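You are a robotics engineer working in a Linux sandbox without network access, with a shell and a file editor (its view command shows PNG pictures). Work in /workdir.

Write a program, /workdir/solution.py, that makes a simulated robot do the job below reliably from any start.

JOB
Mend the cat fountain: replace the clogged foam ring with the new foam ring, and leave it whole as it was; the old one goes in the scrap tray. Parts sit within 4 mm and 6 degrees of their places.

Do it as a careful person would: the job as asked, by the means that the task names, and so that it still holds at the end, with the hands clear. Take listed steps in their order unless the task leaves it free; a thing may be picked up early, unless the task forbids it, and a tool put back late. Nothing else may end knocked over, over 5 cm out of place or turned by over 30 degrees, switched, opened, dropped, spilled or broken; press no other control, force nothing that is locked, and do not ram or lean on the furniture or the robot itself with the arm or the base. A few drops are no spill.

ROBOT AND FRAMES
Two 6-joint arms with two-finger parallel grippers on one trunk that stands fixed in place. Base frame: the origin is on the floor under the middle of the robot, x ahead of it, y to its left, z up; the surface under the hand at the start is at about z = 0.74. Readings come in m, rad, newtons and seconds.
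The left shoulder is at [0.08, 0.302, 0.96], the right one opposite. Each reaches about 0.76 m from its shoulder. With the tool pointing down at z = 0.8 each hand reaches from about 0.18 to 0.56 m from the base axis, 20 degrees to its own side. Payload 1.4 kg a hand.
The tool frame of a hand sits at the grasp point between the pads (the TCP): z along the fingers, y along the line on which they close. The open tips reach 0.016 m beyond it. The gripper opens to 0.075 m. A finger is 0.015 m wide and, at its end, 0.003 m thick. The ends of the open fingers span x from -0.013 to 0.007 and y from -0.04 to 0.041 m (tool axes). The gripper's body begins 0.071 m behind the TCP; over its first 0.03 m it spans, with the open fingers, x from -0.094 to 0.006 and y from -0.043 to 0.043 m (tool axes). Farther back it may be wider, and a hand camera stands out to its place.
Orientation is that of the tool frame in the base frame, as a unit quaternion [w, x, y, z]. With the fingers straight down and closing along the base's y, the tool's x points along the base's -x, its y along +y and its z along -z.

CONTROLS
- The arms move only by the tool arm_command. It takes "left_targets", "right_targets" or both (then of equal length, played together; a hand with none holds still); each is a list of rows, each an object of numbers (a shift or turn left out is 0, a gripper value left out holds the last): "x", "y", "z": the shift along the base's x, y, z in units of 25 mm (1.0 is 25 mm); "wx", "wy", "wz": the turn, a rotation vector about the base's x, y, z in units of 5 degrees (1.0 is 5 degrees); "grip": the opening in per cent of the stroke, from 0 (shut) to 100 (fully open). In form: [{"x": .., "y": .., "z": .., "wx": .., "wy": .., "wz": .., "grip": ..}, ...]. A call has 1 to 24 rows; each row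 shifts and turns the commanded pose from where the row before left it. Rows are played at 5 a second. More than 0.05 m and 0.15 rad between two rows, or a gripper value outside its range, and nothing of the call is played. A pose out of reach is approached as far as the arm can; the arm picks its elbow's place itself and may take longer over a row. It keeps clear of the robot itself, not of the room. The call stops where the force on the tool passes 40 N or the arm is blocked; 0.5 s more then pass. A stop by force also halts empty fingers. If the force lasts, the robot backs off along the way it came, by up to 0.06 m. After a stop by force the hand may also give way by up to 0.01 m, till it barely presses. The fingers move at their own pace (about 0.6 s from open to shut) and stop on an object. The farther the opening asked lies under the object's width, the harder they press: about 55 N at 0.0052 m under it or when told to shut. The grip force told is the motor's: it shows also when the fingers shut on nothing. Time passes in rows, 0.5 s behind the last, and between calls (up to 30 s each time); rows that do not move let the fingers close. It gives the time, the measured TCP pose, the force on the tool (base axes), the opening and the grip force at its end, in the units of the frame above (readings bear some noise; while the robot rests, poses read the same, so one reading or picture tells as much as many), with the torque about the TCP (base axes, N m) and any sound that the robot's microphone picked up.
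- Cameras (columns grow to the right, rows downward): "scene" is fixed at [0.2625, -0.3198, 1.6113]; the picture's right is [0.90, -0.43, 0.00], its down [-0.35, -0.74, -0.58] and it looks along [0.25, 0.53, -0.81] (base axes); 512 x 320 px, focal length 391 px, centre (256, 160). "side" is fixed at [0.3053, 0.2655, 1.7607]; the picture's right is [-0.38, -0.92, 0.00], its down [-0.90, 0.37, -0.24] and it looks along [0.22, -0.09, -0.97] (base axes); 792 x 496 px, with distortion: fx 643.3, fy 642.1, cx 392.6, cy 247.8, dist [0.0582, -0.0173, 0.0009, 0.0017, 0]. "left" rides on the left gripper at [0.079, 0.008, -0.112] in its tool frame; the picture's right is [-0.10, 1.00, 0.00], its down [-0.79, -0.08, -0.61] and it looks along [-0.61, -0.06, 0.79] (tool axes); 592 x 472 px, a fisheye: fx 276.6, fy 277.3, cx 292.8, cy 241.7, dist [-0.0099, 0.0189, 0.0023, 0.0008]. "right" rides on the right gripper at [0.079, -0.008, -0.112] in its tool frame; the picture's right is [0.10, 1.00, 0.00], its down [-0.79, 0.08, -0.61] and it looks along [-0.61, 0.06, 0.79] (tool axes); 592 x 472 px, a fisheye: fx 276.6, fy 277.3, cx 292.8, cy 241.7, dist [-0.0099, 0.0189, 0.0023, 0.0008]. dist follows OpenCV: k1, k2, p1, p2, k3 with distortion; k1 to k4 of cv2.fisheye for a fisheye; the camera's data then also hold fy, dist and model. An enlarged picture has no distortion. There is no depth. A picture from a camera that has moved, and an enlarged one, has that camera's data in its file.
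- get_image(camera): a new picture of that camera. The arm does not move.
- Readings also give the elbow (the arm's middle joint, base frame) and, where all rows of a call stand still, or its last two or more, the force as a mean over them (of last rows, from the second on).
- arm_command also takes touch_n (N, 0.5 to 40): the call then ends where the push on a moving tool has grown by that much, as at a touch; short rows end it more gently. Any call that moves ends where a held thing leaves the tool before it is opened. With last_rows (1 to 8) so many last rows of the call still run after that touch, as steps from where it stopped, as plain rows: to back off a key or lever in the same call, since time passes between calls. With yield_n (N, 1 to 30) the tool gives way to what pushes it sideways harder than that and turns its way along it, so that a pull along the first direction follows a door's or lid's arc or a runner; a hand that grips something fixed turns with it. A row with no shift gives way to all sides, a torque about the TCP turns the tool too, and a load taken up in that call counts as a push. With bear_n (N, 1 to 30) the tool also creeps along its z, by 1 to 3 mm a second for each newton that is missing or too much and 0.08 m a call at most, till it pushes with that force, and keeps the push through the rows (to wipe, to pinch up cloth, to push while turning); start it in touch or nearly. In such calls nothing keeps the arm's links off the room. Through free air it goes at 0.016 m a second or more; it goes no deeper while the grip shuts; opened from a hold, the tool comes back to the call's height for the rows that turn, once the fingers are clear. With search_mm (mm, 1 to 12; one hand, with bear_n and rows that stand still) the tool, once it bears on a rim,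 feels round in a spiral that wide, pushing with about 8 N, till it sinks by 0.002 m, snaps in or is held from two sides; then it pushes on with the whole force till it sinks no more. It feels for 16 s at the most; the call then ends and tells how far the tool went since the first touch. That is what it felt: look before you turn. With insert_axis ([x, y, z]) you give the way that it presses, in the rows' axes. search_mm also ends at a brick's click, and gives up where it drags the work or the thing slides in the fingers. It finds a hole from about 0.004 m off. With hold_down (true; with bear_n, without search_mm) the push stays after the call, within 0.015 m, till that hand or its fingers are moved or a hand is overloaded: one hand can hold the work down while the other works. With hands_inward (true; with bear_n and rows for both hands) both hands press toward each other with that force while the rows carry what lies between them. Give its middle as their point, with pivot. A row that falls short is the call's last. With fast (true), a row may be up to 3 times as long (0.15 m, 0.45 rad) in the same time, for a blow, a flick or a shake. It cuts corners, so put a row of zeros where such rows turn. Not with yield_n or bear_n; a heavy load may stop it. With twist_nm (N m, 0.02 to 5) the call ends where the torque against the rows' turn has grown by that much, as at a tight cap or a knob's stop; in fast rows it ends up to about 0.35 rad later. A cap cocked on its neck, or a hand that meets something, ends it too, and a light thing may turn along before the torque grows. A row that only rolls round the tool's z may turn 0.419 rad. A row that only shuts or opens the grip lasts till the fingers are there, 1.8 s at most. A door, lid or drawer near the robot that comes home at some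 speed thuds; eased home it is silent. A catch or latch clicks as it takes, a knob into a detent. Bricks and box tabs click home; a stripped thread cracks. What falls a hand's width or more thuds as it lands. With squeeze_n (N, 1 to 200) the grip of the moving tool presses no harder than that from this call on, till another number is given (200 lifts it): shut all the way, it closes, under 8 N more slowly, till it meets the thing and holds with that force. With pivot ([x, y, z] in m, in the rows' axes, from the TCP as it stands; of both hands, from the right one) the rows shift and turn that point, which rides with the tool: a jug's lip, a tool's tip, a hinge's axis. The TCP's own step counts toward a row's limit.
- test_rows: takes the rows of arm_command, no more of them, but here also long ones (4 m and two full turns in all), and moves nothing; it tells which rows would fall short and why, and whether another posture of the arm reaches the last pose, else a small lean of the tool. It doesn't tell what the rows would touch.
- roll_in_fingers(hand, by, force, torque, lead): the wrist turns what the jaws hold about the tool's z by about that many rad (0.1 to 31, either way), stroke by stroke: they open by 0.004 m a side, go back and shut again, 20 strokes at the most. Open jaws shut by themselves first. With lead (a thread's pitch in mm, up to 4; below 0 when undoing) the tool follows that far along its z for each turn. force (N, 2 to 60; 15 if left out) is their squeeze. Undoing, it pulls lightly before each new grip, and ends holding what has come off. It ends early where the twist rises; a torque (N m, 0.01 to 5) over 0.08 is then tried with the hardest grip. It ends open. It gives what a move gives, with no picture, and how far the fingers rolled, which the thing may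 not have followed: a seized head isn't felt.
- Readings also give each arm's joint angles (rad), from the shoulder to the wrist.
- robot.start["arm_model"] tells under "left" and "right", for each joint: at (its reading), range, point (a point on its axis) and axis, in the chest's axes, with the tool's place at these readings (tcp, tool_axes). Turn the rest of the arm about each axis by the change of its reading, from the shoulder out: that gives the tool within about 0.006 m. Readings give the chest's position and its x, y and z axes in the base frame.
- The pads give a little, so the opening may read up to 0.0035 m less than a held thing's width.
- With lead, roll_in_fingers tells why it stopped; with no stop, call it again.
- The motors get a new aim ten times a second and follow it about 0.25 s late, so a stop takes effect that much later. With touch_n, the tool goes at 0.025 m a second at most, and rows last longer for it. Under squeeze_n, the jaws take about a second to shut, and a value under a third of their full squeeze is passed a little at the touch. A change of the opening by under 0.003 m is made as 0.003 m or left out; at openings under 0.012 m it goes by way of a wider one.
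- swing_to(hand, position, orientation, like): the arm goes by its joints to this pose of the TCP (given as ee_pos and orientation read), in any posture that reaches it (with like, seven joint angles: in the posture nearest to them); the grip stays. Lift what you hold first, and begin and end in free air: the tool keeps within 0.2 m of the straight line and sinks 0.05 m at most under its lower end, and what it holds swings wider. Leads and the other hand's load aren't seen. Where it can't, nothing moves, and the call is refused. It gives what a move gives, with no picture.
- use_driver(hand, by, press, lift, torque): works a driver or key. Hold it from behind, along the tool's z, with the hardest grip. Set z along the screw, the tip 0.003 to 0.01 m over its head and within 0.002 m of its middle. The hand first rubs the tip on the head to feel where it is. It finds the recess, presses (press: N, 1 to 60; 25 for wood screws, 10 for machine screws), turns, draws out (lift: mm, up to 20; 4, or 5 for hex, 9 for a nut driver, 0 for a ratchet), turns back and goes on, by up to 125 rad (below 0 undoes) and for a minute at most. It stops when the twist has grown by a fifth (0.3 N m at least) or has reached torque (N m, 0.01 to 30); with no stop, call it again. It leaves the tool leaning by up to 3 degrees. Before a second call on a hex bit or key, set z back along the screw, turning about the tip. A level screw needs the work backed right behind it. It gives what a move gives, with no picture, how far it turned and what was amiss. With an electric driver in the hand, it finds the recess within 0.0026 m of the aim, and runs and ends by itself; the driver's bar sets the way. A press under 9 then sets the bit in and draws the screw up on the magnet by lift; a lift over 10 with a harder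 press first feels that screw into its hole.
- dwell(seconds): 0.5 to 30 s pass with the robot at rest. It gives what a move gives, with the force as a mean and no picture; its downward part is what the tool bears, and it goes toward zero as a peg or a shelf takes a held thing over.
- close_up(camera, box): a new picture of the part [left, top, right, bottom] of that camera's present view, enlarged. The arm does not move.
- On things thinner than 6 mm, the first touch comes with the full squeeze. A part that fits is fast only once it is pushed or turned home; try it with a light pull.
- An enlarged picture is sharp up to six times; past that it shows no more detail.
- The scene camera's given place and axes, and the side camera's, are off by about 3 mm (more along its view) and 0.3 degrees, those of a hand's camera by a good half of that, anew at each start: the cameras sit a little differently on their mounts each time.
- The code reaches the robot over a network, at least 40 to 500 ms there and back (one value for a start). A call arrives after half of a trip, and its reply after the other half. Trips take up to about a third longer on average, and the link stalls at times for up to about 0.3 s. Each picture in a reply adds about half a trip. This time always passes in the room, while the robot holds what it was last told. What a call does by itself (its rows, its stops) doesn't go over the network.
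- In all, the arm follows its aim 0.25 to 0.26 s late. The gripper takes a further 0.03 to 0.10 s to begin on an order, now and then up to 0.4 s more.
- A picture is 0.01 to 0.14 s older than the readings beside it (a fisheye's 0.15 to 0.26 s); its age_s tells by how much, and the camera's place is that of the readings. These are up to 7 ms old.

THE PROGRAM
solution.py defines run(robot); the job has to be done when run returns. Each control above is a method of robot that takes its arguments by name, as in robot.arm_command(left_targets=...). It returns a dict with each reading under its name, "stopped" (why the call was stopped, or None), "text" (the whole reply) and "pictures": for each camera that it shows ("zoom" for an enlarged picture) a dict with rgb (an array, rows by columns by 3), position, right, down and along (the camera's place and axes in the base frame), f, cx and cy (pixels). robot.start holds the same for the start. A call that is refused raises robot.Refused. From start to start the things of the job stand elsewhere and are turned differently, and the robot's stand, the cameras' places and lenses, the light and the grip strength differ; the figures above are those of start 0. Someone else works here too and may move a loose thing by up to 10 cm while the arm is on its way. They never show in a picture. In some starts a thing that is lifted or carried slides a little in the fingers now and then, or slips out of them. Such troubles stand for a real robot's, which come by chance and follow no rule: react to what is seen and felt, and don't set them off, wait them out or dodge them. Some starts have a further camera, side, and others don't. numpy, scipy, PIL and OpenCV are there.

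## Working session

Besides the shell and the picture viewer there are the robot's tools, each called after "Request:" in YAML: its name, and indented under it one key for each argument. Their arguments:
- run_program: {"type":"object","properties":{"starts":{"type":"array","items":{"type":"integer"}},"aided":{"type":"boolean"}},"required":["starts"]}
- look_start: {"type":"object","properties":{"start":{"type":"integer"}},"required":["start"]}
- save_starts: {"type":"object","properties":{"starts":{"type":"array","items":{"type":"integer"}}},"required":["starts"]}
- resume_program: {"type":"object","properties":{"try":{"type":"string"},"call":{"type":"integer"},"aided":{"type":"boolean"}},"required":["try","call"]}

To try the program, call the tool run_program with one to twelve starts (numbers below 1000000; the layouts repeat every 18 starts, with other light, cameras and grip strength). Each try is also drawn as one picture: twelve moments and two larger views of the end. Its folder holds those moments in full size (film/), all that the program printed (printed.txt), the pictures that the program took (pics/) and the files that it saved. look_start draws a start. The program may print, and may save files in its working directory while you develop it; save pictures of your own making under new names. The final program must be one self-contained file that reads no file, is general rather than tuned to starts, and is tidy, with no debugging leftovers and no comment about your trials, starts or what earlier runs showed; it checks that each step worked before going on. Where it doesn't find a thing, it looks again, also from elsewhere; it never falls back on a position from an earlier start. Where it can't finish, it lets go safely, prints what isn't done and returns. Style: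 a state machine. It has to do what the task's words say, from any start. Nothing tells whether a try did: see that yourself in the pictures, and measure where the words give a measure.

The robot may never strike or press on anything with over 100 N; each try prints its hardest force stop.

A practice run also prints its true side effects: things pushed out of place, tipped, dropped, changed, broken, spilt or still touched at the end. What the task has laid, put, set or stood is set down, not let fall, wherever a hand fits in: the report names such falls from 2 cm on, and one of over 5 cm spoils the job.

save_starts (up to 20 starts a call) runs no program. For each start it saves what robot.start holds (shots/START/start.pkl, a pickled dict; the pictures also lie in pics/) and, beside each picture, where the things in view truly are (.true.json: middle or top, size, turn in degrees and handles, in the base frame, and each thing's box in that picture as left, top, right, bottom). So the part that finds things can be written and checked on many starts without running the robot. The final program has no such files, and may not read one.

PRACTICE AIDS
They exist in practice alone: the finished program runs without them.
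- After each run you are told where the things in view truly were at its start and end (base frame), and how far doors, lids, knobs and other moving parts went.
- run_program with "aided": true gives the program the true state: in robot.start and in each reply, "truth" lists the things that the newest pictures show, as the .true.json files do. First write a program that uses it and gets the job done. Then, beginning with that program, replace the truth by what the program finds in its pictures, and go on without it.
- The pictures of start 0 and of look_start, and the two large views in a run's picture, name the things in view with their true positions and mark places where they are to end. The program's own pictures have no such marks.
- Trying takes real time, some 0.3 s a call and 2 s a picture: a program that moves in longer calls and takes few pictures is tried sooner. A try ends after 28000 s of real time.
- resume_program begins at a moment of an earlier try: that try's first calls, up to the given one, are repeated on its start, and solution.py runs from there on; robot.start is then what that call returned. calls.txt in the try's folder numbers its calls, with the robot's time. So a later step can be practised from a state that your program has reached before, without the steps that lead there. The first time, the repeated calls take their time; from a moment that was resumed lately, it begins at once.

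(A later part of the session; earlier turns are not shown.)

```bash
cd /workdir; cat src/h_job.py
```

```text
# ---------------------------------------------------------------- the job

MISHAPS, STEPS = 15, 150  # after so many troubles, or states, the job is given up
LOOKOUT_HEIGHT = 0.26
LOOKOUTS = (('left', 0.27, (60, 25, -10, -45)), ('right', 0.27, (-45, -10, 25, 55)), ('left', 0.38, (-30, 5, 40, 75)))


class State(Enum):
    SURVEY = 'survey'
    LOOSEN = 'loosen'
    TAKE = 'take'
    PARK = 'park'
    SCRAP = 'scrap'
    FIT = 'fit'
    PRESS = 'press'
    CHECK = 'check'
    RECOVER = 'recover'
    SEARCH = 'search'
    GIVE_UP = 'give_up'
    DONE = 'done'


class Job:
    """The state machine. Each state's method checks its own result and gives the next state."""

    def __init__(self, robot):
        self.link = Link(robot)
        self.left, self.right = Arm(self.link, 'left'), Arm(self.link, 'right')
        self.scene = Scene([self.left, self.right])
        self.planner = Planner(self.scene, self.left, self.right)
        self.busy = self.right  # the arm that is out over the bench
        self.latched = True  # whether the daisy's push fit holds
        self.home_yaw, self.troubles, self.route = {}, [], None

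    def run(self):
        state, steps = State.SURVEY, 0
        while state is not State.DONE:
            steps += 1
            if len(self.troubles) >= MISHAPS or steps > STEPS:
                state = State.GIVE_UP
            try:
                state = getattr(self, state.value)()
            except Trouble as trouble:
                self.troubles.append(trouble)
                state = State.RECOVER

    def next_part(self):
        """The part to move next, if any."""
        scene, stack = self.scene, self.scene.stack
        if scene.lying:
            return next(iter(scene.lying))
        if tuple(stack) != MENDED[:len(stack)]:
            return stack[-1]
        if len(stack) < len(MENDED):
            return MENDED[len(stack)]
        return None if scene.scrapped else OLD_RING

    def next_state(self):
        scene, part = self.scene, self.next_part()
        if scene.missing:
            return State.SEARCH if scene.map else State.SURVEY
        if scene.hold:
            return {FOUNTAIN: State.FIT, TRAY: State.SCRAP, None: State.PARK}[self.route.base]
        if tuple(scene.stack) == MENDED and not self.latched:
            return State.PRESS
        if part is None:
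            return State.CHECK
        return State.LOOSEN if part is DAISY and self.latched else State.TAKE

    def plan(self, part, grasps):
        self.route = self.planner.route(part, part is not OLD_RING and not self.scene.due(part), grasps)

    # ---- motions that several states share

    def travel(self, arm, goal):
        if self.busy not in (None, arm):
            self.withdraw()
        self.busy = arm
        arm.move(*self.planner.path(arm.pose, goal))

    def withdraw(self):
        arm = self.busy
        if arm:
            rest = frame(attitude(0, 0.5), [0.22, np.sign(arm.shoulder[1]) * 0.36, self.scene.bench + LOOKOUT_HEIGHT])
            arm.move(*self.planner.path(arm.pose, rest))
            self.busy = None

    def hover(self, arm, thing, axes, above=HOVER):
        """Bring the hand over a thing on the bench and look at it."""
        top = self.scene.place(thing) + self.scene.shape(thing).height * UP
        self.travel(arm, frame(axes, top + above * UP))
        return self.scene.observe(arm, thing)

    def hover_over_fountain(self, above):
        heading = self.left.heading_to(self.scene.place(FOUNTAIN))
        return self.hover(self.left, FOUNTAIN, attitude(heading, np.radians(25)), above)

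    def rise_over(self, arm, height):
        """Lift the TCP to the hovering height over a thing that is so high."""
        arm.lift(self.scene.bench + height + HOVER - arm.pose[2, 3], 0.02)

    def release(self, opening=FULL_OPENING):
        hold = self.scene.hold
        hold.arm.grip(opening)
        self.scene.hold = None
        self.scene.yaw[hold.part] = yaw_of(hold.pose)
        self.scene.calibration.set_place(hold.part, hold.pose[:3, 3], 0.01)
        self.scene.put(hold.part, self.scene.missing)

    def set_down(self, goal):
        """Stand the held part in a pose, from just above it."""
        hold = self.scene.hold
        self.scene.look_in_hand()
        hold.arm.settle(hold.tool_for(shifted(goal, 0.02 * UP)), 0.002, 4)
        if hold.arm.lower(hold.tool_for(shifted(goal, -0.005 * UP)), 0.006) > 0.012:
            raise Trouble(f'something is in the way of the {hold.part.name}')

    def tip_over(self, arm, pose):
        """Let a part that stands on its rim swivel in a light grip towards its foot."""
        arm.grip(0, squeeze_n=3)
        arm.move(shifted(arm.pose, -0.016 * ahead(bearing(pose[:3, 2])) - 0.012 * UP), step=0.005)

    def look_round(self, rows):
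        """Take wide pictures from one row of lookouts after another; gives all shots and fixed views so far."""
        scene = self.scene
        shots, fixed = [self.left.shoot(), self.right.shoot()], []
        for side, reach, headings in rows:
            arm = scene.hold.arm if scene.hold else getattr(self, side)
            for number, heading in enumerate(np.radians(headings)):
                place = np.r_[arm.shoulder[:2], scene.bench + LOOKOUT_HEIGHT] + reach * ahead(heading)
                self.travel(arm, frame(attitude(heading, reach - 0.17), place))
                shots.append(arm.shoot())
                if number in (0, len(headings) - 1):
                    fixed += [View(self.link.call('get_image', camera=name)['pictures'][name])
                              for name in ('scene', 'side') if name in self.link.robot.start['pictures']]
            yield shots, fixed

    def track_down(self, part, shots, fixed):
        """Look closely at the places where a lost part may lie. Gives whether it was found."""
        scene, best = self.scene, Fit(None)
        for place, reach, depth in scene.likely_places(part, [shot.view for shot in shots] + fixed):
            arm, pose = self.planner.viewpoint(place)
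            if arm:
                self.travel(arm, pose)
                best = max(best, scene.hunt(arm, part, place, reach, depth), key=lambda fit: fit.score)
                if best.score > SURE_FIT:
                    break
        if best.score > FAINT_FIT:
            scene.found_at(part, best.pose)
        return part not in scene.missing

    # ---- the states

    def survey(self):
        scene = self.scene
        for shots, fixed in self.look_round(LOOKOUTS):
            if all([scene.find(thing, shots, fixed) for thing in list(scene.missing)]):
                scene.map = BenchMap([shot.view for shot in shots] + fixed, scene.bench, scene.cylinders())
                return self.next_state()
        raise Missing(scene.missing[0])

    def loosen(self):
        """Pop the daisy's push fit by spreading the fingers under it, as a pull would lift the whole fountain."""
        scene, arm = self.scene, self.left
        for above in (0.09, 0.05):
            self.hover_over_fountain(above)
        if not self.home_yaw:
            scene.seated(arm, DAISY)
            self.home_yaw = dict.fromkeys((FILTER, TOP, DAISY), scene.yaw[DAISY])
            scene.yaw.update(self.home_yaw)
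        heading, axes = self.planner.prying_axes()
        forward = ahead(heading)
        arm.move(frame(axes, scene.place(FOUNTAIN) - 0.08 * forward + 0.15 * UP))
        arm.grip(0, squeeze_n=200)
        arm.settle(frame(axes, scene.place(FOUNTAIN) - 0.075 * forward + 0.105 * UP), 0.002)
        tips = scene.observe(arm, FOUNTAIN) - 0.0245 * forward + DAISY.seat * UP
        try:
            arm.settle(frame(axes, tips - axes @ FINGERTIP), 0.001)
            self.link.sounds = ''
            for opening in (0.02, 0.026, 0.029, 0.032, 0.035, 0.038, 0.041):
                arm.grip(opening)
                if 'pop' in self.link.sounds:
                    self.latched = False
                    break
        finally:
            arm.grip(0)
            back = shifted(arm.pose, -0.06 * axes[:, 2])
            arm.move(back, shifted(back, 0.04 * UP))
        if self.latched:
            raise Trouble('the daisy did not come loose')
        return self.next_state()

    def take(self):
        scene, part = self.scene, self.next_part()
        seated, lying = part in scene.stack, part in scene.lying
        self.plan(part, self.planner.rescues(part) if lying else self.planner.grasps(part))
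        arm, grasp = self.route.arm, self.route.grasp
        arm.grip(FULL_OPENING)
        tool = scene.pose(part) @ grasp
        top = max(part.shape.heights(scene.pose(part))[1],
                  *(scene.bench + scene.shape(thing).height for thing in scene.near(tool[:3, 3], 0)), 0)
        self.travel(arm, shifted(tool, (top + HOVER - tool[2, 3]) * UP))
        if seated and part is DAISY:
            scene.seated(arm, DAISY)
        arm.settle(shifted(scene.sight(arm, part) @ grasp, (0.035 if lying else 0.025) * UP), 0.002)
        pose = scene.sight(arm, part)
        if arm.lower(pose @ grasp, 0.01) > (0.009 if lying else 0.003):
            raise Trouble(f'the fingers did not get down to the {part.name}')
        arm.settle(shifted(pose @ grasp, max(arm.pose[2, 3] - (pose @ grasp)[2, 3], 0) * lying * UP), 0.0015, 3)
        if part.soft and not seated:
            arm.grip(part.width, squeeze_n=200)
        else:
            arm.grip(0, squeeze_n=part.squeeze)
        if abs(arm.opening - part.width) > 0.005:
            raise Trouble(f'the fingers did not close on the {part.name}')
        scene.hold = Hold(arm, part, inverse(arm.pose) @ pose)
        scene.remove(part)
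        free = scene.bench + (TUBE_TOP + 0.018 if FOUNTAIN in scene.near(pose[:3, 3], part.shape.radius) else 0)
        arm.lift(max(free - part.shape.heights(pose)[0], 0.025))
        scene.look_in_hand()
        return self.next_state()

    def park(self):
        scene, goal = self.scene, self.route.goal
        arm, part = scene.hold.arm, scene.hold.part
        self.travel(arm, scene.hold.tool_for(shifted(goal, 0.04 * UP)))
        self.set_down(goal)
        if tilt_of(goal) > 1.2:
            self.tip_over(arm, goal)
        self.release()
        self.rise_over(arm, part.shape.heights(goal)[1] - scene.bench)
        if tilt_of(goal) < 0.1:
            scene.observe(arm, part)
            scene.put(part, scene.standing)
        return self.next_state()

    def scrap(self):
        scene, goal = self.scene, self.route.goal
        arm, planned = scene.hold.arm, scene.place(TRAY)
        self.travel(arm, scene.hold.tool_for(shifted(goal, 0.05 * UP)))
        self.set_down(shifted(goal, scene.observe(arm, TRAY) - planned))
        self.release(0.067)
        self.rise_over(arm, OLD_RING.shape.height + TRAY_FLOOR)
        if not scene.in_tray(arm):
            raise Missing(OLD_RING)
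        scene.remove(OLD_RING)
        scene.scrapped = True
        return self.next_state()

    def fit(self):
        scene, hold = self.scene, self.scene.hold
        arm, part = hold.arm, hold.part
        yaw = self.planner.fitting_yaw(hold, self.home_yaw.get(part))

        def tool_at(height):
            return hold.tool_for(upright(place + height * UP, yaw))

        place = scene.place(FOUNTAIN)
        self.travel(arm, tool_at(TUBE_TOP + 0.02))
        for offset in [np.zeros(3)] * 2 + list(circle(0.0018, 0, 6)):
            for _ in range(4):
                scene.look_in_hand()
                place = scene.observe(arm, FOUNTAIN) + offset
                shift, spin = difference(arm.pose, tool_at(part.entry + 0.005))
                if norm(shift[:2]) < part.play / 2 and abs(shift[2]) < 0.004 and norm(spin) < 0.015:
                    break
                arm.settle(tool_at(part.entry + 0.005), part.play / 2, 5)
            if arm.lower(tool_at(part.entry - 0.008), 0.004, 0.016) < 0.003:
                break
            arm.lift(0.006)
        else:
            raise Trouble(f'the {part.name} does not go on')
        place = np.r_[hold.pose[:2, 3], place[2]]
        if arm.lower(tool_at(part.seat - 0.002), 0.008) > 0.008:
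            raise Trouble(f'the {part.name} sticks on its way down')
        self.release()
        self.rise_over(arm, max(TUBE_TOP, part.seat + part.shape.height))
        scene.put(part, scene.stack)
        if not scene.seated(arm, part):
            raise Missing(part)
        return self.next_state()

    def press(self):
        """Push the daisy home with a fingertip on each side of its spout."""
        scene, arm = self.scene, self.left
        axes = attitude(arm.heading_to(scene.place(FOUNTAIN)), self.planner.pressing_lean())
        arm.grip(0.026)
        place = self.hover(arm, FOUNTAIN, axes)
        arm.settle(frame(axes, place + 0.128 * UP - axes @ FINGERTIP), 0.0015)
        place = scene.observe(arm, FOUNTAIN)
        arm.lower(frame(axes, place + 0.1115 * UP - axes @ FINGERTIP), 0.006)
        joints, self.link.sounds = arm.joints, ''
        for force in range(0, 40, 2):
            poses = [arm.bent(joints, -newtons * UP, point=FINGERTIP) for newtons in (force, force + 1, force + 2)]
            try:
                arm.play([difference(a, b) for a, b in zip(poses, poses[1:])])
            except Trouble:
                break
            if 'snap' in self.link.sounds:
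                arm.play(rows_between(poses[-1], arm.chain(joints)[0], 0.012))
                break
        self.latched = 'snap' in self.link.sounds
        arm.relax()
        self.rise_over(arm, scene.shape(FOUNTAIN).height + 0.015)
        if not self.latched:
            raise Trouble('the daisy did not snap home')
        return self.next_state()

    def check(self):
        self.left.grip(FULL_OPENING)
        self.hover_over_fountain(0.06)
        for part in (TOP, DAISY):
            if not self.scene.seated(self.left, part):
                raise Trouble(f'the {part.name} does not sit right')
        self.withdraw()
        print('The fountain is mended and the clogged ring is in the scrap tray.')
        return State.DONE

    def recover(self):
        """Get the hand up and free, and find out whether it still holds its part."""
        scene, arm, trouble = self.scene, self.busy, self.troubles[-1]
        if isinstance(trouble, Missing):
            scene.put(trouble.thing, scene.missing)
        for part in list(scene.lying):
            scene.put(part, scene.missing)
        if arm is None:
            return self.next_state()
        if scene.hold and scene.hold.part in scene.missing:
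            scene.calibration.set_place(scene.hold.part, scene.hold.pose[:3, 3], 0.1)
            scene.hold = None
        if not scene.hold and arm.opening > 0.004 and arm.reading('gripper_force') > 2:
            arm.grip(FULL_OPENING)
        if scene.hold and abs(arm.opening - scene.hold.part.width) > 0.008:
            raise Missing(scene.hold.part)
        self.rise_over(arm, TUBE_TOP + 0.01)
        if scene.hold:
            scene.look_in_hand()
        else:
            arm.grip(FULL_OPENING)
        return State.SEARCH if scene.map else State.SURVEY

    def search(self):
        """Find what is missing, first from above its last place, and plan anew for a part that is held."""
        scene = self.scene
        for thing in sorted(scene.missing, key=lambda thing: isinstance(thing, Part)):
            arm = scene.hold.arm if scene.hold else self.busy or self.left
            way = (scene.place(thing) - arm.shoulder)[:2]
            nearby = arm.side, np.clip(norm(way) - 0.08, 0.22, 0.36), np.degrees(bearing(way)) + np.array([-15, 15])
            look = self.track_down if isinstance(thing, Part) else scene.find
            if not any(look(thing, shots, fixed) for shots, fixed in self.look_round((nearby, *LOOKOUTS))):
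                self.troubles.append(Missing(thing))
                return State.GIVE_UP
        if scene.hold:
            self.plan(scene.hold.part, iter([(scene.hold.arm, inverse(scene.hold.grip))]))
        return self.next_state()

    def give_up(self):
        """Set down what is held, clear the hand and tell what is left."""
        scene = self.scene
        try:
            if scene.hold:
                arm = scene.hold.arm
                self.route = self.planner.parking(arm, scene.hold.part, inverse(scene.hold.grip))
                if self.route:
                    self.park()
                else:
                    arm.lower(shifted(arm.pose, (scene.bench - scene.hold.pose[2, 3]) * UP), 0.008)
                    self.release()
            if self.busy:
                self.busy.grip(FULL_OPENING)
                self.rise_over(self.busy, TUBE_TOP + 0.01)
            self.withdraw()
        except Trouble as trouble:
            print('The hand could not be cleared:', trouble)
        left = [f'fit the {part.name}' for part in MENDED if part not in scene.stack or OLD_RING in scene.stack]
        left += ['press the daisy home'] * (not self.latched) + ['scrap the clogged ring'] * (not scene.scrapped)
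        print(f'Given up, because {self.troubles[-1] if self.troubles else "it took too many steps"}. Not done: {", ".join(left) or "the last check"}.')
        return State.DONE


def run(robot):
    Job(robot).run()
```

```bash
cd /workdir; cat src/f_scene.py; cat src/e_bench.py
```

```text
# ---------------------------------------------------------------- what is where

BENCH_HEIGHT = 0.74
SURE_FIT, CLEAR_FIT, FAINT_FIT = 0.5, 0.42, 0.3


@dataclass
class Hold:
    arm: Arm
    part: Part
    grip: np.ndarray  # the part's pose in the tool frame

    @property
    def pose(self):
        return self.arm.pose @ self.grip

    def tool_for(self, pose):
        return pose @ inverse(self.grip)


def slack_for(reach):
    return reach * np.array([1, 1, 0.4, 2])


def hull(shape, pose):
    return carry(pose, np.vstack([circle(shape.radius, z, 12) for z in (0, shape.height)]))


class Scene:
    """What is known about the things of the job, and the ways to see them."""

    def __init__(self, arms):
        things = (FOUNTAIN, TRAY, OLD_RING, *MENDED)
        self.calibration = Calibration(arms, things, BENCH_HEIGHT)
        self.stack = list(AS_FOUND)  # the parts in the bowl, bottom first
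        self.standing = []  # the things that stand on the bench
        self.lying = {}  # the poses of the parts that have toppled or lie on something
        self.missing = [FOUNTAIN, TRAY, NEW_RING]
        self.scrapped = False
        self.yaw = dict.fromkeys(things, 0.0)
        self.hold = self.map = None

    @property
    def bench(self):
        return self.calibration.bench

    def place(self, thing):
        if thing in self.stack:
            return self.calibration.place(FOUNTAIN) + thing.seat * UP
        return self.calibration.place(thing)

    def pose(self, thing):
        return self.lying[thing] if thing in self.lying else upright(self.place(thing), self.yaw[thing])

    def shape(self, thing):
        if thing is FOUNTAIN:
            return stack((BOWL, 0), *((part.shape, part.seat) for part in self.stack))
        return thing.shape

    def cylinders(self, but=()):
        """The things on the bench, as (centre, radius, height)."""
        found = []
        for thing in self.standing:
            if thing is FOUNTAIN and thing not in but:
                found += [(self.place(thing), TOP.shape.radius, TOP.seat + 0.01),
                          (self.place(thing), DAISY.shape.radius, self.shape(thing).height + 0.003)]
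            elif thing not in but:
                found.append((self.place(thing), thing.shape.radius, thing.shape.height))
        return found + [(carry(pose, part.shape.middle), part.shape.radius, part.shape.heights(pose)[1] - self.bench)
                        for part, pose in self.lying.items() if part not in but]

    def near(self, place, radius):
        """The standing things that come within radius of a place."""
        return [thing for thing in self.standing if norm((self.place(thing) - place)[:2]) < thing.shape.radius + radius]

    def due(self, part, order=MENDED):
        """Whether a part is the next one for the fountain."""
        return (*self.stack, part) == order[:len(self.stack) + 1]

    def remove(self, thing):
        for things in (self.stack, self.standing, self.missing):
            if thing in things:
                things.remove(thing)
        self.lying.pop(thing, None)

    def put(self, thing, things):
        self.remove(thing)
        things.append(thing)

    def view_of(self, shot, thing):
        """A shot's view, with the other things as screens."""
        view = shot.view
        if self.hold and self.hold.part is not thing:
            view.screens.append(shape_screen(self.hold.part.shape, self.hold.pose, -0.002))
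        if thing in self.stack:
            others = stack((BOWL, 0), *((part.shape, part.seat) for part in self.stack if part is not thing))
            view.screens.append(shape_screen(others, self.pose(FOUNTAIN), 3e-4))
        elif thing is not FOUNTAIN and FOUNTAIN in self.standing:
            view.screens.append(shape_screen(self.shape(FOUNTAIN), self.pose(FOUNTAIN)))
        return view

    def measure(self, shot, thing, reach, least):
        """Fit a thing on the bench in a shot and learn from it. Gives its place as seen from there, or None."""
        fit = locate(self.view_of(shot, thing), self.shape(thing), self.pose(thing), reach, slack_for(reach))
        if fit.score < least:
            return None
        for spread in (None, 0.03):
            if spread:
                self.calibration.set_place(thing, fit.pose[:3, 3], spread)
            accepted, pose = self.calibration.update(shot, thing, fit)
            if accepted:
                self.note_yaw(thing, pose)
                return pose[:3, 3]
        return None

    def note_yaw(self, thing, pose):
        if thing.shape.rim:
            self.yaw[thing] += wrap(yaw_of(pose) - self.yaw[thing], thing.symmetry)

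    def observe(self, arm, thing):
        """Look at a thing on the bench, ever more widely. Gives its place as seen from the hand."""
        for reach, least in ((0.012, CLEAR_FIT), (0.04, CLEAR_FIT), (0.04, FAINT_FIT)):
            if least == CLEAR_FIT:
                shot = arm.close_up(hull(self.shape(thing), self.pose(thing)), reach)
            place = self.measure(shot, thing, reach, least)
            if place is not None:
                return place
        raise Missing(thing)

    def sight(self, arm, part):
        """Look at a part wherever it is. Gives its pose as seen from the hand."""
        if part in self.stack:
            return upright(self.observe(arm, FOUNTAIN) + part.seat * UP, self.yaw[part])
        if part in self.standing:
            return upright(self.observe(arm, part), self.yaw[part])
        last = self.lying[part]
        shot = arm.close_up(hull(part.shape, last), 0.015)
        fit = locate(self.view_of(shot, part), part.shape, last, 0.015, np.array([0.01, 0.01, 0.006, 0.15]))
        if fit.score < FAINT_FIT:
            raise Missing(part)
        spin = yaw_of(inverse(last) @ fit.pose)
        self.lying[part] = fit.pose @ frame(turn((wrap(spin, part.symmetry) - spin) * UP))
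        return self.lying[part]

    def seated(self, arm, part):
        """Whether a part of the stack is seen to sit in its place."""
        shot = arm.close_up(hull(self.shape(FOUNTAIN), self.pose(FOUNTAIN)), 0.012)
        fountain = self.measure(shot, FOUNTAIN, 0.012, FAINT_FIT)
        if fountain is None:
            return False
        seat = upright(fountain + part.seat * UP, self.yaw[part])
        fit = locate(self.view_of(shot, part), part.shape, seat, 0.006, np.array([0.005, 0.005, 0.004, 0.05]))
        if fit.score < FAINT_FIT:
            return False
        self.note_yaw(part, fit.pose)
        return norm((fit.pose - seat)[:3, 3]) < 0.004 and tilt_of(fit.pose) < 0.08

    def in_tray(self, arm):
        """Whether the clogged ring is seen on the tray's floor."""
        shot = arm.close_up(hull(TRAY.shape, self.pose(TRAY)), 0.012)
        self.measure(shot, TRAY, 0.012, FAINT_FIT)
        floor = shifted(self.pose(TRAY), TRAY_FLOOR * UP)
        fit = locate(shot.view, RING_SHAPE, floor, 0.04, np.array([0.03, 0.03, 0.004, 0.05]))
        return fit.score > FAINT_FIT and self.within_tray(fit.pose)

    def look_in_hand(self):
        """Measure how the held part sits in the fingers."""
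        hold = self.hold
        if abs(hold.arm.opening - hold.part.width) > 0.008:
            raise Missing(hold.part)
        for reach, least in ((0.01, CLEAR_FIT), (0.02, FAINT_FIT)):
            shot = hold.arm.close_up(hull(hold.part.shape, hold.pose), reach + 0.002)
            closing = hold.grip[1, :3]
            dent = max(1 - (shot.opening + 0.001) / (2 * hold.part.shape.radius), 0) * hold.part.soft
            oval = frame(np.eye(3) - dent * np.outer(closing, closing))
            fit = locate(shot.view, hold.part.shape, hold.pose @ oval, reach, reach * np.array([0.5, 0.5, 0.5, 10]))
            if fit.score > least:
                hold.grip = inverse(hold.arm.pose) @ fit.pose @ np.linalg.inv(oval)
                return
        raise Missing(hold.part)

    def find(self, thing, shots, fixed):
        """Search wide pictures for a thing that stands on the bench."""
        shape = self.shape(thing)
        views = [shot.view for shot in shots] + fixed
        height = TOP.seat if thing is FOUNTAIN else shape.height / 2
        for place, fits in sightings(views, shape, thing.colour, self.bench, height):
            if self.near(place, 0) or self.map and cell_value(self.map.gap, place) == 0:
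                continue
            surest = max(fits, key=lambda number: (number >= len(shots), fits[number].score))
            self.calibration.set_place(thing, fits[surest].pose[:3, 3], 0.01 if surest >= len(shots) else 0.04)
            self.note_yaw(thing, fits[surest].pose)
            for shot in shots:
                self.measure(shot, thing, 0.04, FAINT_FIT)
            self.put(thing, self.standing)
            return True
        return False

    def likely_places(self, part, views):
        """Where to look for a lost part: at new patches of its colour on the bench, then on the things near it."""
        shape, last = part.shape, self.place(part)
        match = np.mean([patch_map(view, part.colour, shape.radius, self.bench, shape.height / 2) for view in views], 0)
        match *= (self.map.room > 0.015) / (1 + (lengths(CELLS - last[:2]) / 0.3) ** 2)
        for centre, radius, _ in self.cylinders():
            match[disc(centre, radius)] = 0
        places = peaks_of(np.float32(match), shape.radius, self.bench, max(0.04, 0.4 * match.max()))
        beds = sorted(self.near(last, 0.12), key=lambda thing: norm(self.place(thing) - last))
        return ([(place, 0.03, 0.015) for place in places]
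                + [(self.place(bed) + bed.shape.height / 2 * UP, bed.shape.radius, bed.shape.height / 2) for bed in beds])

    def hunt(self, arm, part, place, reach, depth):
        """Look closely for a part that may lie any way round near a place. Gives the best fit."""
        shot = arm.close_up(place + circle(reach + part.shape.radius, part.shape.height / 2, 12), 0.005)
        if FOUNTAIN in self.near(place, reach):
            self.measure(shot, FOUNTAIN, 0.012, CLEAR_FIT)
        guesses = [part.shape.resting(rotation, place) for rotation in tilts(part.topples, np.radians(15))]
        fits = hunt(self.view_of(shot, part), part.shape, guesses, reach, depth)
        return next((fit for fit in fits if fit.points > 100 and self.borne(part, fit.pose)), Fit(None))

    def borne(self, part, pose):
        """Whether a part can lie in this pose: on the bare bench, or on a thing of the job."""
        middle, gap = carry(pose, part.shape.middle), part.shape.heights(pose)[0] - self.bench
        beds = self.near(middle, part.shape.radius)
        return (-0.01 < gap < max((self.shape(bed).height for bed in beds), default=0) + 0.01
                and cell_value(self.map.room, middle) > 0)

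    def found_at(self, part, pose):
        """Note where a lost part has turned up."""
        if part.shape is RING_SHAPE and pose[:3, 2] @ [-0.3, 0, 1] < 0:
            pose = pose @ about(part.shape.middle, turn([np.pi, 0, 0]))
        place, level = pose[:3, 3], tilt_of(pose) < 0.12
        under = self.near(carry(pose, part.shape.middle), 0)
        self.calibration.set_place(part, place, 0.01)
        self.yaw[part] += wrap(yaw_of(pose) - self.yaw[part], part.symmetry) * bool(part.shape.rim)
        self.remove(part)
        if (level and norm(place - self.place(FOUNTAIN) - part.seat * UP) < 0.006
                and (self.due(part) or self.due(part, AS_FOUND))):
            self.stack.append(part)
        elif part is OLD_RING and self.within_tray(pose):
            self.scrapped = True
        elif level and not under and abs(place[2] - self.bench) < 0.012:
            self.standing.append(part)
        else:
            self.lying[part] = pose

    def within_tray(self, pose):
        """Whether a ring in this pose lies on the tray's floor."""
        middle = carry(inverse(self.pose(TRAY)) @ pose, RING_SHAPE.middle)
        return (np.all(abs(middle[:2]) < TRAY_SIZE / 2 - RING_SHAPE.radius + 0.003)
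                and RING_SHAPE.heights(pose)[0] < self.bench + TRAY_FLOOR + 0.008)
# ---------------------------------------------------------------- the bench from above

CELL = 0.005
CORNER = np.array([0.1, -0.6])
CELLS = np.stack(np.meshgrid(np.arange(160), np.arange(300), indexing='ij'), -1) * CELL + CORNER
UNKNOWN_HEIGHT = 0.1  # taken for things that are no part of the job


def cell_points(height):
    return np.c_[CELLS.reshape(-1, 2), np.full(CELLS[..., 0].size, height)]


def cell_value(grid, points):
    cells = np.round((np.asarray(points)[..., :2] - CORNER) / CELL).astype(int).clip(0, np.array(grid.shape) - 1)
    return grid[cells[..., 0], cells[..., 1]]


def disc(centre, radius):
    return lengths(CELLS - centre[:2]) <= radius


def distance_to(mask):
    return cv2.distanceTransform(np.uint8(~mask), cv2.DIST_L2, 5) * CELL


def tones(view, points):
    """Redness, blueness and lightness at these points, as logarithms."""
    rgb = np.log(cv2.GaussianBlur(view.rgb.astype(np.float32), (0, 0), 1.0) + 4)
    red, green, blue = sample(rgb, view.project(points).reshape(-1, 1, 2) if len(points) < 30000
                              else view.project(points).reshape(CELLS.shape)).reshape(-1, 3).T
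    return np.c_[red - green, blue - green, green]


def wood_tone(view, bench):
    """The tone of the bench: the commonest warm one in front of the robot."""
    points = cell_points(bench)[::7]
    points = points[(abs(points[:, 0] - 0.48) < 0.2) & (abs(points[:, 1] - 0.15) < 0.45)]
    points = points[view.sees(points)]
    if len(points) < 30:
        return None
    found = tones(view, points)
    warmth = found[:, 0] - found[:, 1]
    tone = np.median(found[warmth >= np.median(warmth)], axis=0)
    for _ in range(4):
        miss = lengths((found - tone) / [0.08, 0.13, 0.6])
        tone = found[miss <= max(1, np.quantile(miss, 0.1))].mean(0)
    return tone


def colour_map(view, colour, bench, height=0.0):
    """Which cells show a colour at that height over the bench, and which are seen at all."""
    points, wood = cell_points(bench + height), wood_tone(view, bench)
    if wood is None:
        return np.zeros(CELLS.shape[:2], bool), np.zeros(CELLS.shape[:2], bool)
    red, blue, light = (tones(view, points) - wood).T
    is_wood = (np.hypot(red / 0.1, blue / 0.17) < 1) & (light > -0.7) & (light < 0.5)
    shows = {'wood': is_wood,
             'grey': ~is_wood & (red < 0) & (red > -0.45) & (blue > 0.1),
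             'dark': (light < -0.35) & (abs(red) < 0.25) & (blue < 0.25),
             'yellow': (blue < -0.35) & (red < 0.25),
             'red': red > 0.45}[colour]
    steep = unit(view.eye - points)[:, 2] > 0.3
    seen = (view.sees(points) & steep).reshape(CELLS.shape[:2])
    return shows.reshape(seen.shape) & seen, seen


def patch_map(view, colour, radius, bench, height):
    """For each cell, how well a patch of that colour and size, set in other colours, matches there."""
    shows = np.float32(colour_map(view, colour, bench, height)[0])
    span = int((radius + 0.025) / CELL)
    apart = np.hypot(*np.mgrid[-span:span + 1, -span:span + 1]) * CELL
    inner, outer = apart <= radius, (apart > radius + CELL) & (apart <= radius + 0.025)
    return cv2.filter2D(shows, -1, inner / inner.sum() - outer / outer.sum())


def peaks_of(match, radius, bench, least):
    """The places of the four best matches."""
    span = int((radius + 0.03) / CELL)
    peaks = np.argwhere((match == cv2.dilate(match, np.ones((span, span)))) & (match > least))
    return [np.r_[CELLS[i, j], bench] for i, j in sorted(peaks, key=lambda p: -match[p[0], p[1]])[:4]]


def tray_poses(view, bench):
    """Poses of the red patches that are about as large as the scrap tray."""
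    red = np.uint8(colour_map(view, 'red', bench, 0.003)[0] & colour_map(view, 'red', bench, 0.023)[0])
    red = cv2.morphologyEx(red, cv2.MORPH_CLOSE, np.ones((3, 3)))
    for contour in cv2.findContours(red, cv2.RETR_EXTERNAL, cv2.CHAIN_APPROX_NONE)[0]:
        middle, size, angle = cv2.minAreaRect(np.ascontiguousarray(contour[:, 0, ::-1]))
        if abs((np.sort(size) + 0.5) * CELL - TRAY_SIZE).max() < 0.03:
            for quarter in (0, np.pi / 2):
                yield upright(np.r_[np.array(middle) * CELL + CORNER, bench], np.radians(angle) + quarter)


def sightings(views, shape, colour, bench, height):
    """Places where a shape may stand, as (place, {view's number: fit}); those that most views agree on first."""
    groups = []
    for number, view in enumerate(views):
        if shape is TRAY.shape:
            guesses = tray_poses(view, bench)
        else:
            guesses = map(upright, peaks_of(patch_map(view, colour, shape.radius, bench, height), shape.radius, bench, 0.15))
        for guess in guesses:
            fit, place = locate(view, shape, guess, 0.025, np.array([0.02, 0.02, 0.012, 0.07])), guess[:3, 3]
            if fit.score > 0.3:
                group = next((fits for first, fits in groups if norm(first - place) < 0.06), None)
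                if group is None:
                    groups.append((place, {number: fit}))
                elif number not in group or group[number].score < fit.score:
                    group[number] = fit
    return sorted(groups, key=lambda group: -sum(fit.score - 0.25 for fit in group[1].values()))


class BenchMap:
    """Where the bench is bare, and where things stand that are no part of the job."""

    def __init__(self, views, bench, known):
        votes = sum(np.uint8(colour_map(view, 'wood', bench)[0]) for view in views)
        bare = cv2.morphologyEx(np.uint8(votes >= 2), cv2.MORPH_CLOSE, np.ones((3, 3)))
        broad = cv2.morphologyEx(bare, cv2.MORPH_OPEN, np.ones((9, 9)))
        _, labels, stats, _ = cv2.connectedComponentsWithStats(broad)
        if len(stats) < 2:
            raise Trouble('no bare bench is in view')
        largest = np.uint8(labels == 1 + stats[1:, cv2.CC_STAT_AREA].argmax())
        top = cv2.fillConvexPoly(np.zeros_like(bare), cv2.convexHull(cv2.findNonZero(largest)), 1) > 0
        bare = (bare > 0) & top
        for centre, radius, _ in known:
            bare |= top & disc(centre, radius + 0.02)
        self.room = distance_to(~bare)
        self.gap = distance_to(cv2.morphologyEx(np.uint8(top & ~bare), cv2.MORPH_OPEN, np.ones((4, 4))) > 0)
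```

```bash
cd /workdir; cat dev/lib.py dev/probe.py dev/drop.py dev/build.sh dev/edit.py dev/t12.py; ls runs | tail -20
```

```text
import sys,pickle,glob
sys.path.insert(0,'/workdir/dev')
exec(open('/workdir/dev/clean.py').read())
np.set_printoptions(precision=4,suppress=True,linewidth=200)
def grid(ims,n=3,out='/workdir/pics/a.png',k=1):
    h=max(i.shape[0] for i in ims); w=max(i.shape[1] for i in ims)
    ims=[cv2.copyMakeBorder(i,0,h-i.shape[0],0,w-i.shape[1],0) for i in ims]
    while len(ims)%n: ims.append(0*ims[0])
    im=np.vstack([np.hstack(ims[i:i+n]) for i in range(0,len(ims),n)])
    cv2.imwrite(out,cv2.resize(im,None,fx=k,fy=k,interpolation=cv2.INTER_AREA))
def rundir(r):
    r=str(r); return glob.glob(f'/workdir/runs/{int(r.split(":")[0]):03d}_start{r.split(":")[1] if ":" in r else "*"}')[0]
def log(r): return pickle.load(open(rundir(r)+'/log.pkl','rb'))
def pic(e):
    p=next(iter(e['pics'].values())); return dict(p,rgb=cv2.imdecode(p['rgb'],1))
def pics(L): return {e['n']:e for e in L if e['kind']=='call' and e['pics']}
def annotated(L,n,dots=True):
    p=pic(pics(L)[n]); im=np.ascontiguousarray(p['rgb'][:,:,::-1]); txt='#%d'%n
    for f in L:
        if f['kind']=='fit' and f['n']>=n and np.allclose(f['lens']['position'],p['position']) and f['lens']['cx']==p['cx'] and f['n']<n+30 and (f['n']==n or 'model' in p or n<20):
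            txt+=' %.2f'%f['score']
            if dots and f['score']>.2:
                for u in f['px']: cv2.circle(im,tuple(np.round(u*8).astype(int)),6,(0,0,255),-1,cv2.LINE_AA,3)
    cv2.putText(im,txt,(4,18),0,.6,(255,0,0),2); return im
def trace(L,a,b,side='left'):
    for e in L:
        if not a<=e['n']<=b: continue
        if e['kind']=='call' and f'{side}_ft_force' in e['r']:
            r=e['r']; rows=e['args'].get(f'{side}_targets',[]); d=25*np.array([[w.get(k,0) for k in 'xyz'] for w in rows]).sum(0) if rows else np.zeros(3)
            print(e['n'],'cmd',d.round(1),'at',(1e3*(e['pose'][side][:3,3]-[0,0,.74])).round(1),'F',r[f'{side}_ft_force'],'o',r[f'{side}_opening'],r[f'{side}_gripper_force'],*['grip %.0f'%w['grip'] for w in rows if 'grip' in w],r['stopped'] or '')
        if e['kind']=='fit': print(e['n'],'  fit r%.3f'%e['shape'].get('radius') or max(s[1] for s in e['shape']['solids']),round(e['score'],2),e['points'],(1e3*(e['pose'][:3,3]-[0,0,.74])).round(1),'tilt',np.degrees(e['pose'][:2,2]).round(1),'moved',(1e3*(e['pose']-e['expected'])[:3,3]).round(1))
        if e['kind']=='note': print(e['n'],e['text'])
def pieces(v,shape,pose,spacing=3):
    out=[]
    for j,c in enumerate(shape.circles): out.append((j,outline(v,Shape((c,),(),shape.solids),pose,spacing)))
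    for j,w in enumerate(shape.walls):
        try: out.append((100+j,outline(v,Shape((),(w,),shape.solids),pose,spacing)))
        except ValueError: pass
    out=[(j,o) for j,o in out if len(o[0])]
    return np.concatenate([[j]*len(o[0]) for j,o in out]),*[np.vstack([o[k] for j,o in out]) for k in range(3)]
def bundle(build,par,free,views,poses,widths=(4,3,2,2)):
    for Wd in widths:
        N=len(views); K=len(free); M=build(par); rows=[]
        for i,v in enumerate(views):
            P=poses[i]; I,W,uv,n=pieces(v,M,P); d,q=v.nearest_edges(uv,n,Wd); c=P[:3,3]
            J=np.zeros((len(W),K+5*N)); S=lambda D:((v.project(W+1e-5*D)-uv)*n).sum(1)/1e-5
            J[:,K+5*i:K+5*i+5]=np.stack([S(m) for m in (*np.eye(3),np.cross([1,0,0],W-c),np.cross([0,1,0],W-c))],1)
            rad=unit(carry(inverse(P),W)*[1,1,0])@P[:3,:3].T
            for k,name in enumerate(free):
                p2=dict(par); p2[name]+=1e-5; M2=build(p2); D=np.zeros_like(W)
                for j,(a,b) in enumerate(zip(M.circles,M2.circles)): D[I==j]=(b[0]-a[0])*rad[I==j]+(b[1]-a[1])*P[:3,2]
                for j,(a,b) in enumerate(zip(M.walls,M2.walls)): D[I==100+j]=(b[0]-a[0])*rad[I==100+j]
                J[:,k]=S(D/1e-5)
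            rows.append((J,d,q,I))
        J=np.vstack([r[0] for r in rows]); d,q,I=(np.concatenate([r[k] for r in rows]) for k in (1,2,3)); x=np.zeros(J.shape[1])
        for c in (Wd/2,Wd/3,Wd/4):
            w=q**2/(1+((d-J@x)/c)**2)**2
            x=np.linalg.solve(J.T@(w[:,None]*J)+np.diag([.003**-2]*K+([.02**-2]*3+[.1**-2]*2)*N),J.T@(w*d))
        for k,name in enumerate(free): par[name]+=x[k]
        for i in range(N):
            y=x[K+5*i:K+5*i+5]; poses[i]=shifted(about(poses[i][:3,3],turn([y[3],y[4],0]))@poses[i],y[:3])
    print({k:round(float(par[k]),4) for k in par})
    print(' '.join('%d:q%.2f/%.2f'%(j,np.mean(q[I==j]*(abs(d[I==j])<1.2)),np.median(d[I==j])) for j in np.unique(I)))
def bundle2(build,par,free,views,poses,widths=(4,3,2,2)):
    for Wd in widths:
        N=len(views); K=len(free); M=build(par); rows=[]
        for i,v in enumerate(views):
            P=poses[i]; W,uv,n=outline(v,M,P,3); d,q=v.nearest_edges(uv,n,Wd); c=P[:3,3]
            J=np.zeros((len(W),K+6*N)); S=lambda D:((v.project(W+1e-5*D)-uv)*n).sum(1)/1e-5
            J[:,K+6*i:K+6*i+6]=np.stack([S(m) for m in (*np.eye(3),*(np.cross(a,W-c) for a in np.eye(3)))],1)
            for k,name in enumerate(free):
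                p2=dict(par); p2[name]+=1e-9; J[:,k]=S((outline(v,build(p2),P,3)[0]-W)/1e-9)
            rows.append((J,d,q))
        J=np.vstack([r[0] for r in rows]); d,q=(np.concatenate([r[k] for r in rows]) for k in (1,2)); x=np.zeros(J.shape[1])
        for c in (Wd/2,Wd/3,Wd/4):
            w=q**2/(1+((d-J@x)/c)**2)**2
            x=np.linalg.solve(J.T@(w[:,None]*J)+np.diag([.002**-2]*K+([.02**-2]*3+[.1**-2]*3)*N),J.T@(w*d))
        for k,name in enumerate(free): par[name]+=x[k]
        for i in range(N):
            y=x[K+6*i:K+6*i+6]; poses[i]=shifted(about(poses[i][:3,3],turn(y[3:]))@poses[i],y[:3])
    print({k:round(float(par[k]),4) for k in par},[round(float(np.mean(r[2]*np.exp(-.5*r[1]**2))),2) for r in rows])

def views_of(L,ns):
    out=[];poses=[]
    for n in ns:
        f=[f for f in L if f['kind']=='fit' and f['n']==n][-1]; v=View(pic(pics(L)[n])); v.pose=f['cam']; out.append(v); poses.append(f['pose'].copy())
    return out,poses
def truths(L,*names):
    last={}
    for n,e in pics(L).items():
        for t in e['r'].get('truth') or []:
            if any(k in t['name'] for k in names) and 'centre' in t:
                v=(tuple(t['centre']),t['yaw'],t['tilt'])
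                if last.get(t['name'])!=v: print(n,t['name'],*v)
                last[t['name']]=v
class _R: pass
def rebuild(L):
    r=_R(); r.start=L[-1]['start']; j=Job(r); end=[e for e in L if e['kind']=='end'][0]; sc=j.scene
    sc.calibration.state=end['state'].copy(); j.left.errors=end['state'][:9]; j.right.errors=end['state'][9:18]
    sc.yaw={k:end['yaw'][k.name] for k in sc.yaw}; sc.missing=[]; sc.standing=[FOUNTAIN,TRAY,NEW_RING]; sc.map=BenchMap.__new__(BenchMap); sc.map.room,sc.map.gap=end['map']
    for e in L:
        if e['kind']=='call': j.link.readings.update(e['r'])
    return j
def notes(L,a=0,b=1e9):
    for e in L:
        if e['kind']=='note' and a<=e['n']<=b and not e['text'].startswith('STATE'): print(e['text'][:150])
class Replay:
    """feeds a log's calls back in order (only valid while the program asks the same)"""
    class Refused(Exception): pass
    def __init__(s,L): s.start=L[-1]['start']; s.calls=[e for e in L if e['kind']=='call']; s.i=0
    def __getattr__(s,name):
        def f(**kw):
            while True:
                e=s.calls[s.i]; s.i+=1
                if e['name']==name and e['args'].get('camera')==kw.get('camera'): break
            return dict(e['r'],pictures={k:dict(p,rgb=cv2.imdecode(p['rgb'],1)) for k,p in e['pics'].items()})
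        return f
def story(L,a=0,b=1e9,*names):
    """notes without repeats, with the truth of the named things at each hunt"""
    P=pics(L); last=''
    for e in L:
        if e['kind']!='note' or not a<=e['n']<=b: continue
        t=e['text']
        if t.startswith(('STATE','recover','search','fit ','park ')) and 'TROUBLE' not in t or 'no way' in t and 'no way' in last: continue
        if t.startswith('take') and 'no way' in last and e['n']==n0: continue
        if 'no way' in t: n0=e['n']
        if 'no way' in last and t.startswith('take') and '#%d-%d'%(e['n'],e['n']) in t: continue
        last=t; extra=''
        if 'hunt' in t:
            extra=[(x['centre'],x['tilt']) for x in P[e['n']]['r'].get('truth') or [] if any(k in x['name'] for k in names) and 'centre' in x]
        print(t[:130],extra)
# ---- probe (development only)
import pickle, time, traceback
np.set_printoptions(precision=4,suppress=True,linewidth=200)
LOG=[]; _J=[]; _N=[0]
def _note(*a):
    line=' '.join(str(x) for x in a); LOG.append(dict(kind='note',text=line,n=_N[0])); return line
_call=Link.call
def _logged(self,name,**kw):
    try: r=_call(self,name,**kw)
    except Exception as e:
        print(_note('REFUSED',name,repr(e)[:200])); raise
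    _N[0]+=1
    e=dict(kind='call',n=_N[0],name=name,args=kw,r={k:v for k,v in r.items() if k!='pictures'})
    if _J: e['pose']={a.side:a.pose for a in (_J[0].left,_J[0].right)}
    pics=r.get('pictures') or {}
    e['pics']={k:dict(p,rgb=cv2.imencode('.png',np.ascontiguousarray(p['rgb']))[1]) for k,p in pics.items()}
    LOG.append(e)
    heard=[l for l in r['text'].splitlines() if l.startswith('heard')]
    if r['stopped'] or heard: _note('  #%d'%_N[0],r['stopped'] or '',*heard)
    return r
Link.call=_logged
_locate=locate
def locate(view,shape,expected,reach,slack):
    fit=_locate(view,shape,expected,reach,slack)
    LOG.append(dict(kind='fit',n=_N[0],lens=view.lens,cam=view.pose,shape=dict(radius=shape.radius,circles=shape.circles,walls=shape.walls,solids=shape.solids),expected=expected,reach=reach,slack=slack,pose=fit.pose,score=fit.score,points=fit.points,px=outline(view,shape,fit.pose)[1] if fit.points else np.zeros((0,2))))
    return fit
_hunt=hunt
def hunt(view,shape,guesses,reach,depth):
    global locate
    keep=locate; locate=_locate
    try: fits=_hunt(view,shape,guesses,reach,depth)
    finally: locate=keep
    fit=fits[0] if fits else Fit(guesses[0])
    LOG.append(dict(kind='fit',hunt=(guesses,depth),n=_N[0],lens=view.lens,cam=view.pose,shape=dict(radius=shape.radius),expected=guesses[0],reach=reach,pose=fit.pose,score=fit.score,points=fit.points,px=outline(view,shape,fit.pose)[1] if fit.points else np.zeros((0,2))))
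    _note('  hunt #%d %.2f n%d at'%(_N[0],fit.score,fit.points),carry(fit.pose,shape.middle).round(3),'tilt %.0f'%np.degrees(tilt_of(fit.pose)),[round(f.score,2) for f in fits[1:4]])
    return fits
def _wrap_state(name):
    f=getattr(Job,name)
    def g(self):
        sc=self.scene; part=sc.hold.part if sc.hold else self.next_part()
        t=time.process_time(); n=_N[0]; _note('STATE',name,getattr(part,'name',''))
        try: return f(self)
        except Trouble as e:
            t_=_note('#%d'%_N[0],name,getattr(part,'name',''),'TROUBLE',str(e).replace('stopped in row','')[:60])
            if len(self.troubles)<6: print(t_)
            raise
        finally:
            r=self.route
            _note('%s %s #%d-%d t%.0f cpu%.1f'%(name,getattr(part,'name',''),n,_N[0],self.link.readings['clock'],time.process_time()-t),
                  '%s l%.0f %s'%(r.arm.side,np.degrees(lean_of(r.grasp)),r.goal[:2,3]) if name=='take' and r else '')
    setattr(Job,name,g)
for _s in State:
    if _s is not State.DONE: _wrap_state(_s.value)
def run(robot):
    try:
        job=Job(robot); _J.append(job); job.run()
    except Exception: print(traceback.format_exc()[-900:])
    finally:
        if _J:
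            sc=job.scene; LOG.append(dict(kind='end',n=_N[0],state=sc.calibration.state,map=None if not sc.map else (sc.map.room,sc.map.gap),yaw={k.name:v for k,v in sc.yaw.items()}))
        LOG.append(dict(kind='start',n=0,start={k:v for k,v in robot.start.items()}))
        pickle.dump(LOG,open('log.pkl','wb'))
# ---- fault injection (development only): lets go of the held part on its way
MISHAPS=30
DROPS={'daisy':4}
STOP_AFTER='daisy'
_rng=np.random.default_rng(int(time.time()*1e3)%2**31); _travel=Job.travel; _next=Job.next_state
def _dropping(self,arm,goal):
    hold=self.scene.hold
    if hold and DROPS.get(hold.part.name,0)>0 and not self.scene.missing and abs(askew(self.route.grasp))<.01:
        DROPS[hold.part.name]-=1; self.busy=arm
        first,last,_=self.planner.path(arm.pose,goal); t=_rng.uniform(0.15,1)
        shift,spin=difference(first,last); mid=frame(turn(t*spin)@first[:3,:3],first[:3,3]+t*shift)
        mid=shifted(mid,_rng.uniform(0,.04)*UP)
        arm.move(first,mid); _note('DROP #%d'%_N[0],hold.part.name,hold.pose[:3,3].round(3))
        try: arm.grip(FULL_OPENING); arm.move(last)
        except Trouble: pass
        raise Trouble('injected drop')
    _travel(self,arm,goal)
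Job.travel=_dropping
def _stopping(self):
    s=_next(self)
    if STOP_AFTER and not any(DROPS.values()) and s in (State.TAKE,) and not self.scene.lying and any(p.name==STOP_AFTER for p in self.scene.standing): return State.DONE
    return s
Job.next_state=_stopping
#!/bin/bash
cd /workdir
python3 - "$@" <<'P'
import sys,glob
s='\n\n\n'.join(open(f).read().strip('\n') for f in sorted(glob.glob('src/[a-z]_*.py')))+'\n'
open('dev/clean.py','w').write(s)
for extra in sys.argv[1:]: s+='\n'+open(f'dev/{extra}.py').read()
compile(s,'solution.py','exec'); open('solution.py','w').write(s); print(len(s.splitlines()),'lines')
P
def sub(p,*pairs):
    p='/workdir/'+p; s=open(p).read()
    for a,b in pairs:
        assert s.count(a)==1,(p,a,s.count(a)); s=s.replace(a,b)
    open(p,'w').write(s)
def between(p,a,b,new):
    p='/workdir/'+p; s=open(p).read(); i=s.index(a); j=s.index(b,i) if b else len(s)
    open(p,'w').write(s[:i]+new+s[j:])
exec(open('/workdir/dev/lib.py').read())
import time
from geo import truth
for r in ['19:3','19:4']:
    L=log(r); j=Job(Replay(L)); t=time.time()
    st=j.survey(); sc=j.scene
    T=truth(int(r.split(':')[1]))
    out=[]
    for th,key in ((FOUNTAIN,'bowl'),(TRAY,'scrap'),(NEW_RING,'new')):
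        k=[k for k in T if key in k][-1]; out+=[(1e3*(sc.place(th)[:2]-(T[k].get('centre') or T[k].get('top'))[:2])).round(1)]
        if th is TRAY: out+=[round(np.degrees(wrap(sc.yaw[TRAY]-np.radians(T[k].get('yaw',0)),np.pi)),1)]
    t1=time.time()-t; t=time.time()
    P=j.planner; rs=[]
    for part in (DAISY,TOP,FILTER,OLD_RING):
        rt=P.route(part,part is not OLD_RING,P.grasps(part)); sc.remove(part)
        rs.append('%s%.0f%s'%(rt.arm.side[0],np.degrees(angle_between(rt.grasp[:3,2],-UP)),rt.base.name if rt.base else ''))
        if rt.base is None: sc.calibration.set_place(part,rt.goal[:3,3],.01); sc.yaw[part]=yaw_of(rt.goal); sc.standing.append(part)
    for part in (*MENDED,*[OLD_RING]*(OLD_RING in sc.standing)):
        rt=P.route(part,False,P.grasps(part)); sc.remove(part)
        rs.append('%s%.0f%s'%(rt.arm.side[0],np.degrees(angle_between(rt.grasp[:3,2],-UP)),rt.base.name[0] if rt.base else 'PARK'))
        if part in MENDED: sc.stack.append(part)
    print(r,st,*out,'%.0fs'%t1,rs,'%.0fs'%(time.time()-t))
019_start2
019_start3
019_start4
019_start5
019_start6
019_start7
020_start10
020_start3
020_start5
020_start8
021_start0
021_start3
022_start11
022_start12
022_start13
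022_start14
022_start15
022_start3
022_start8
022_start9
```

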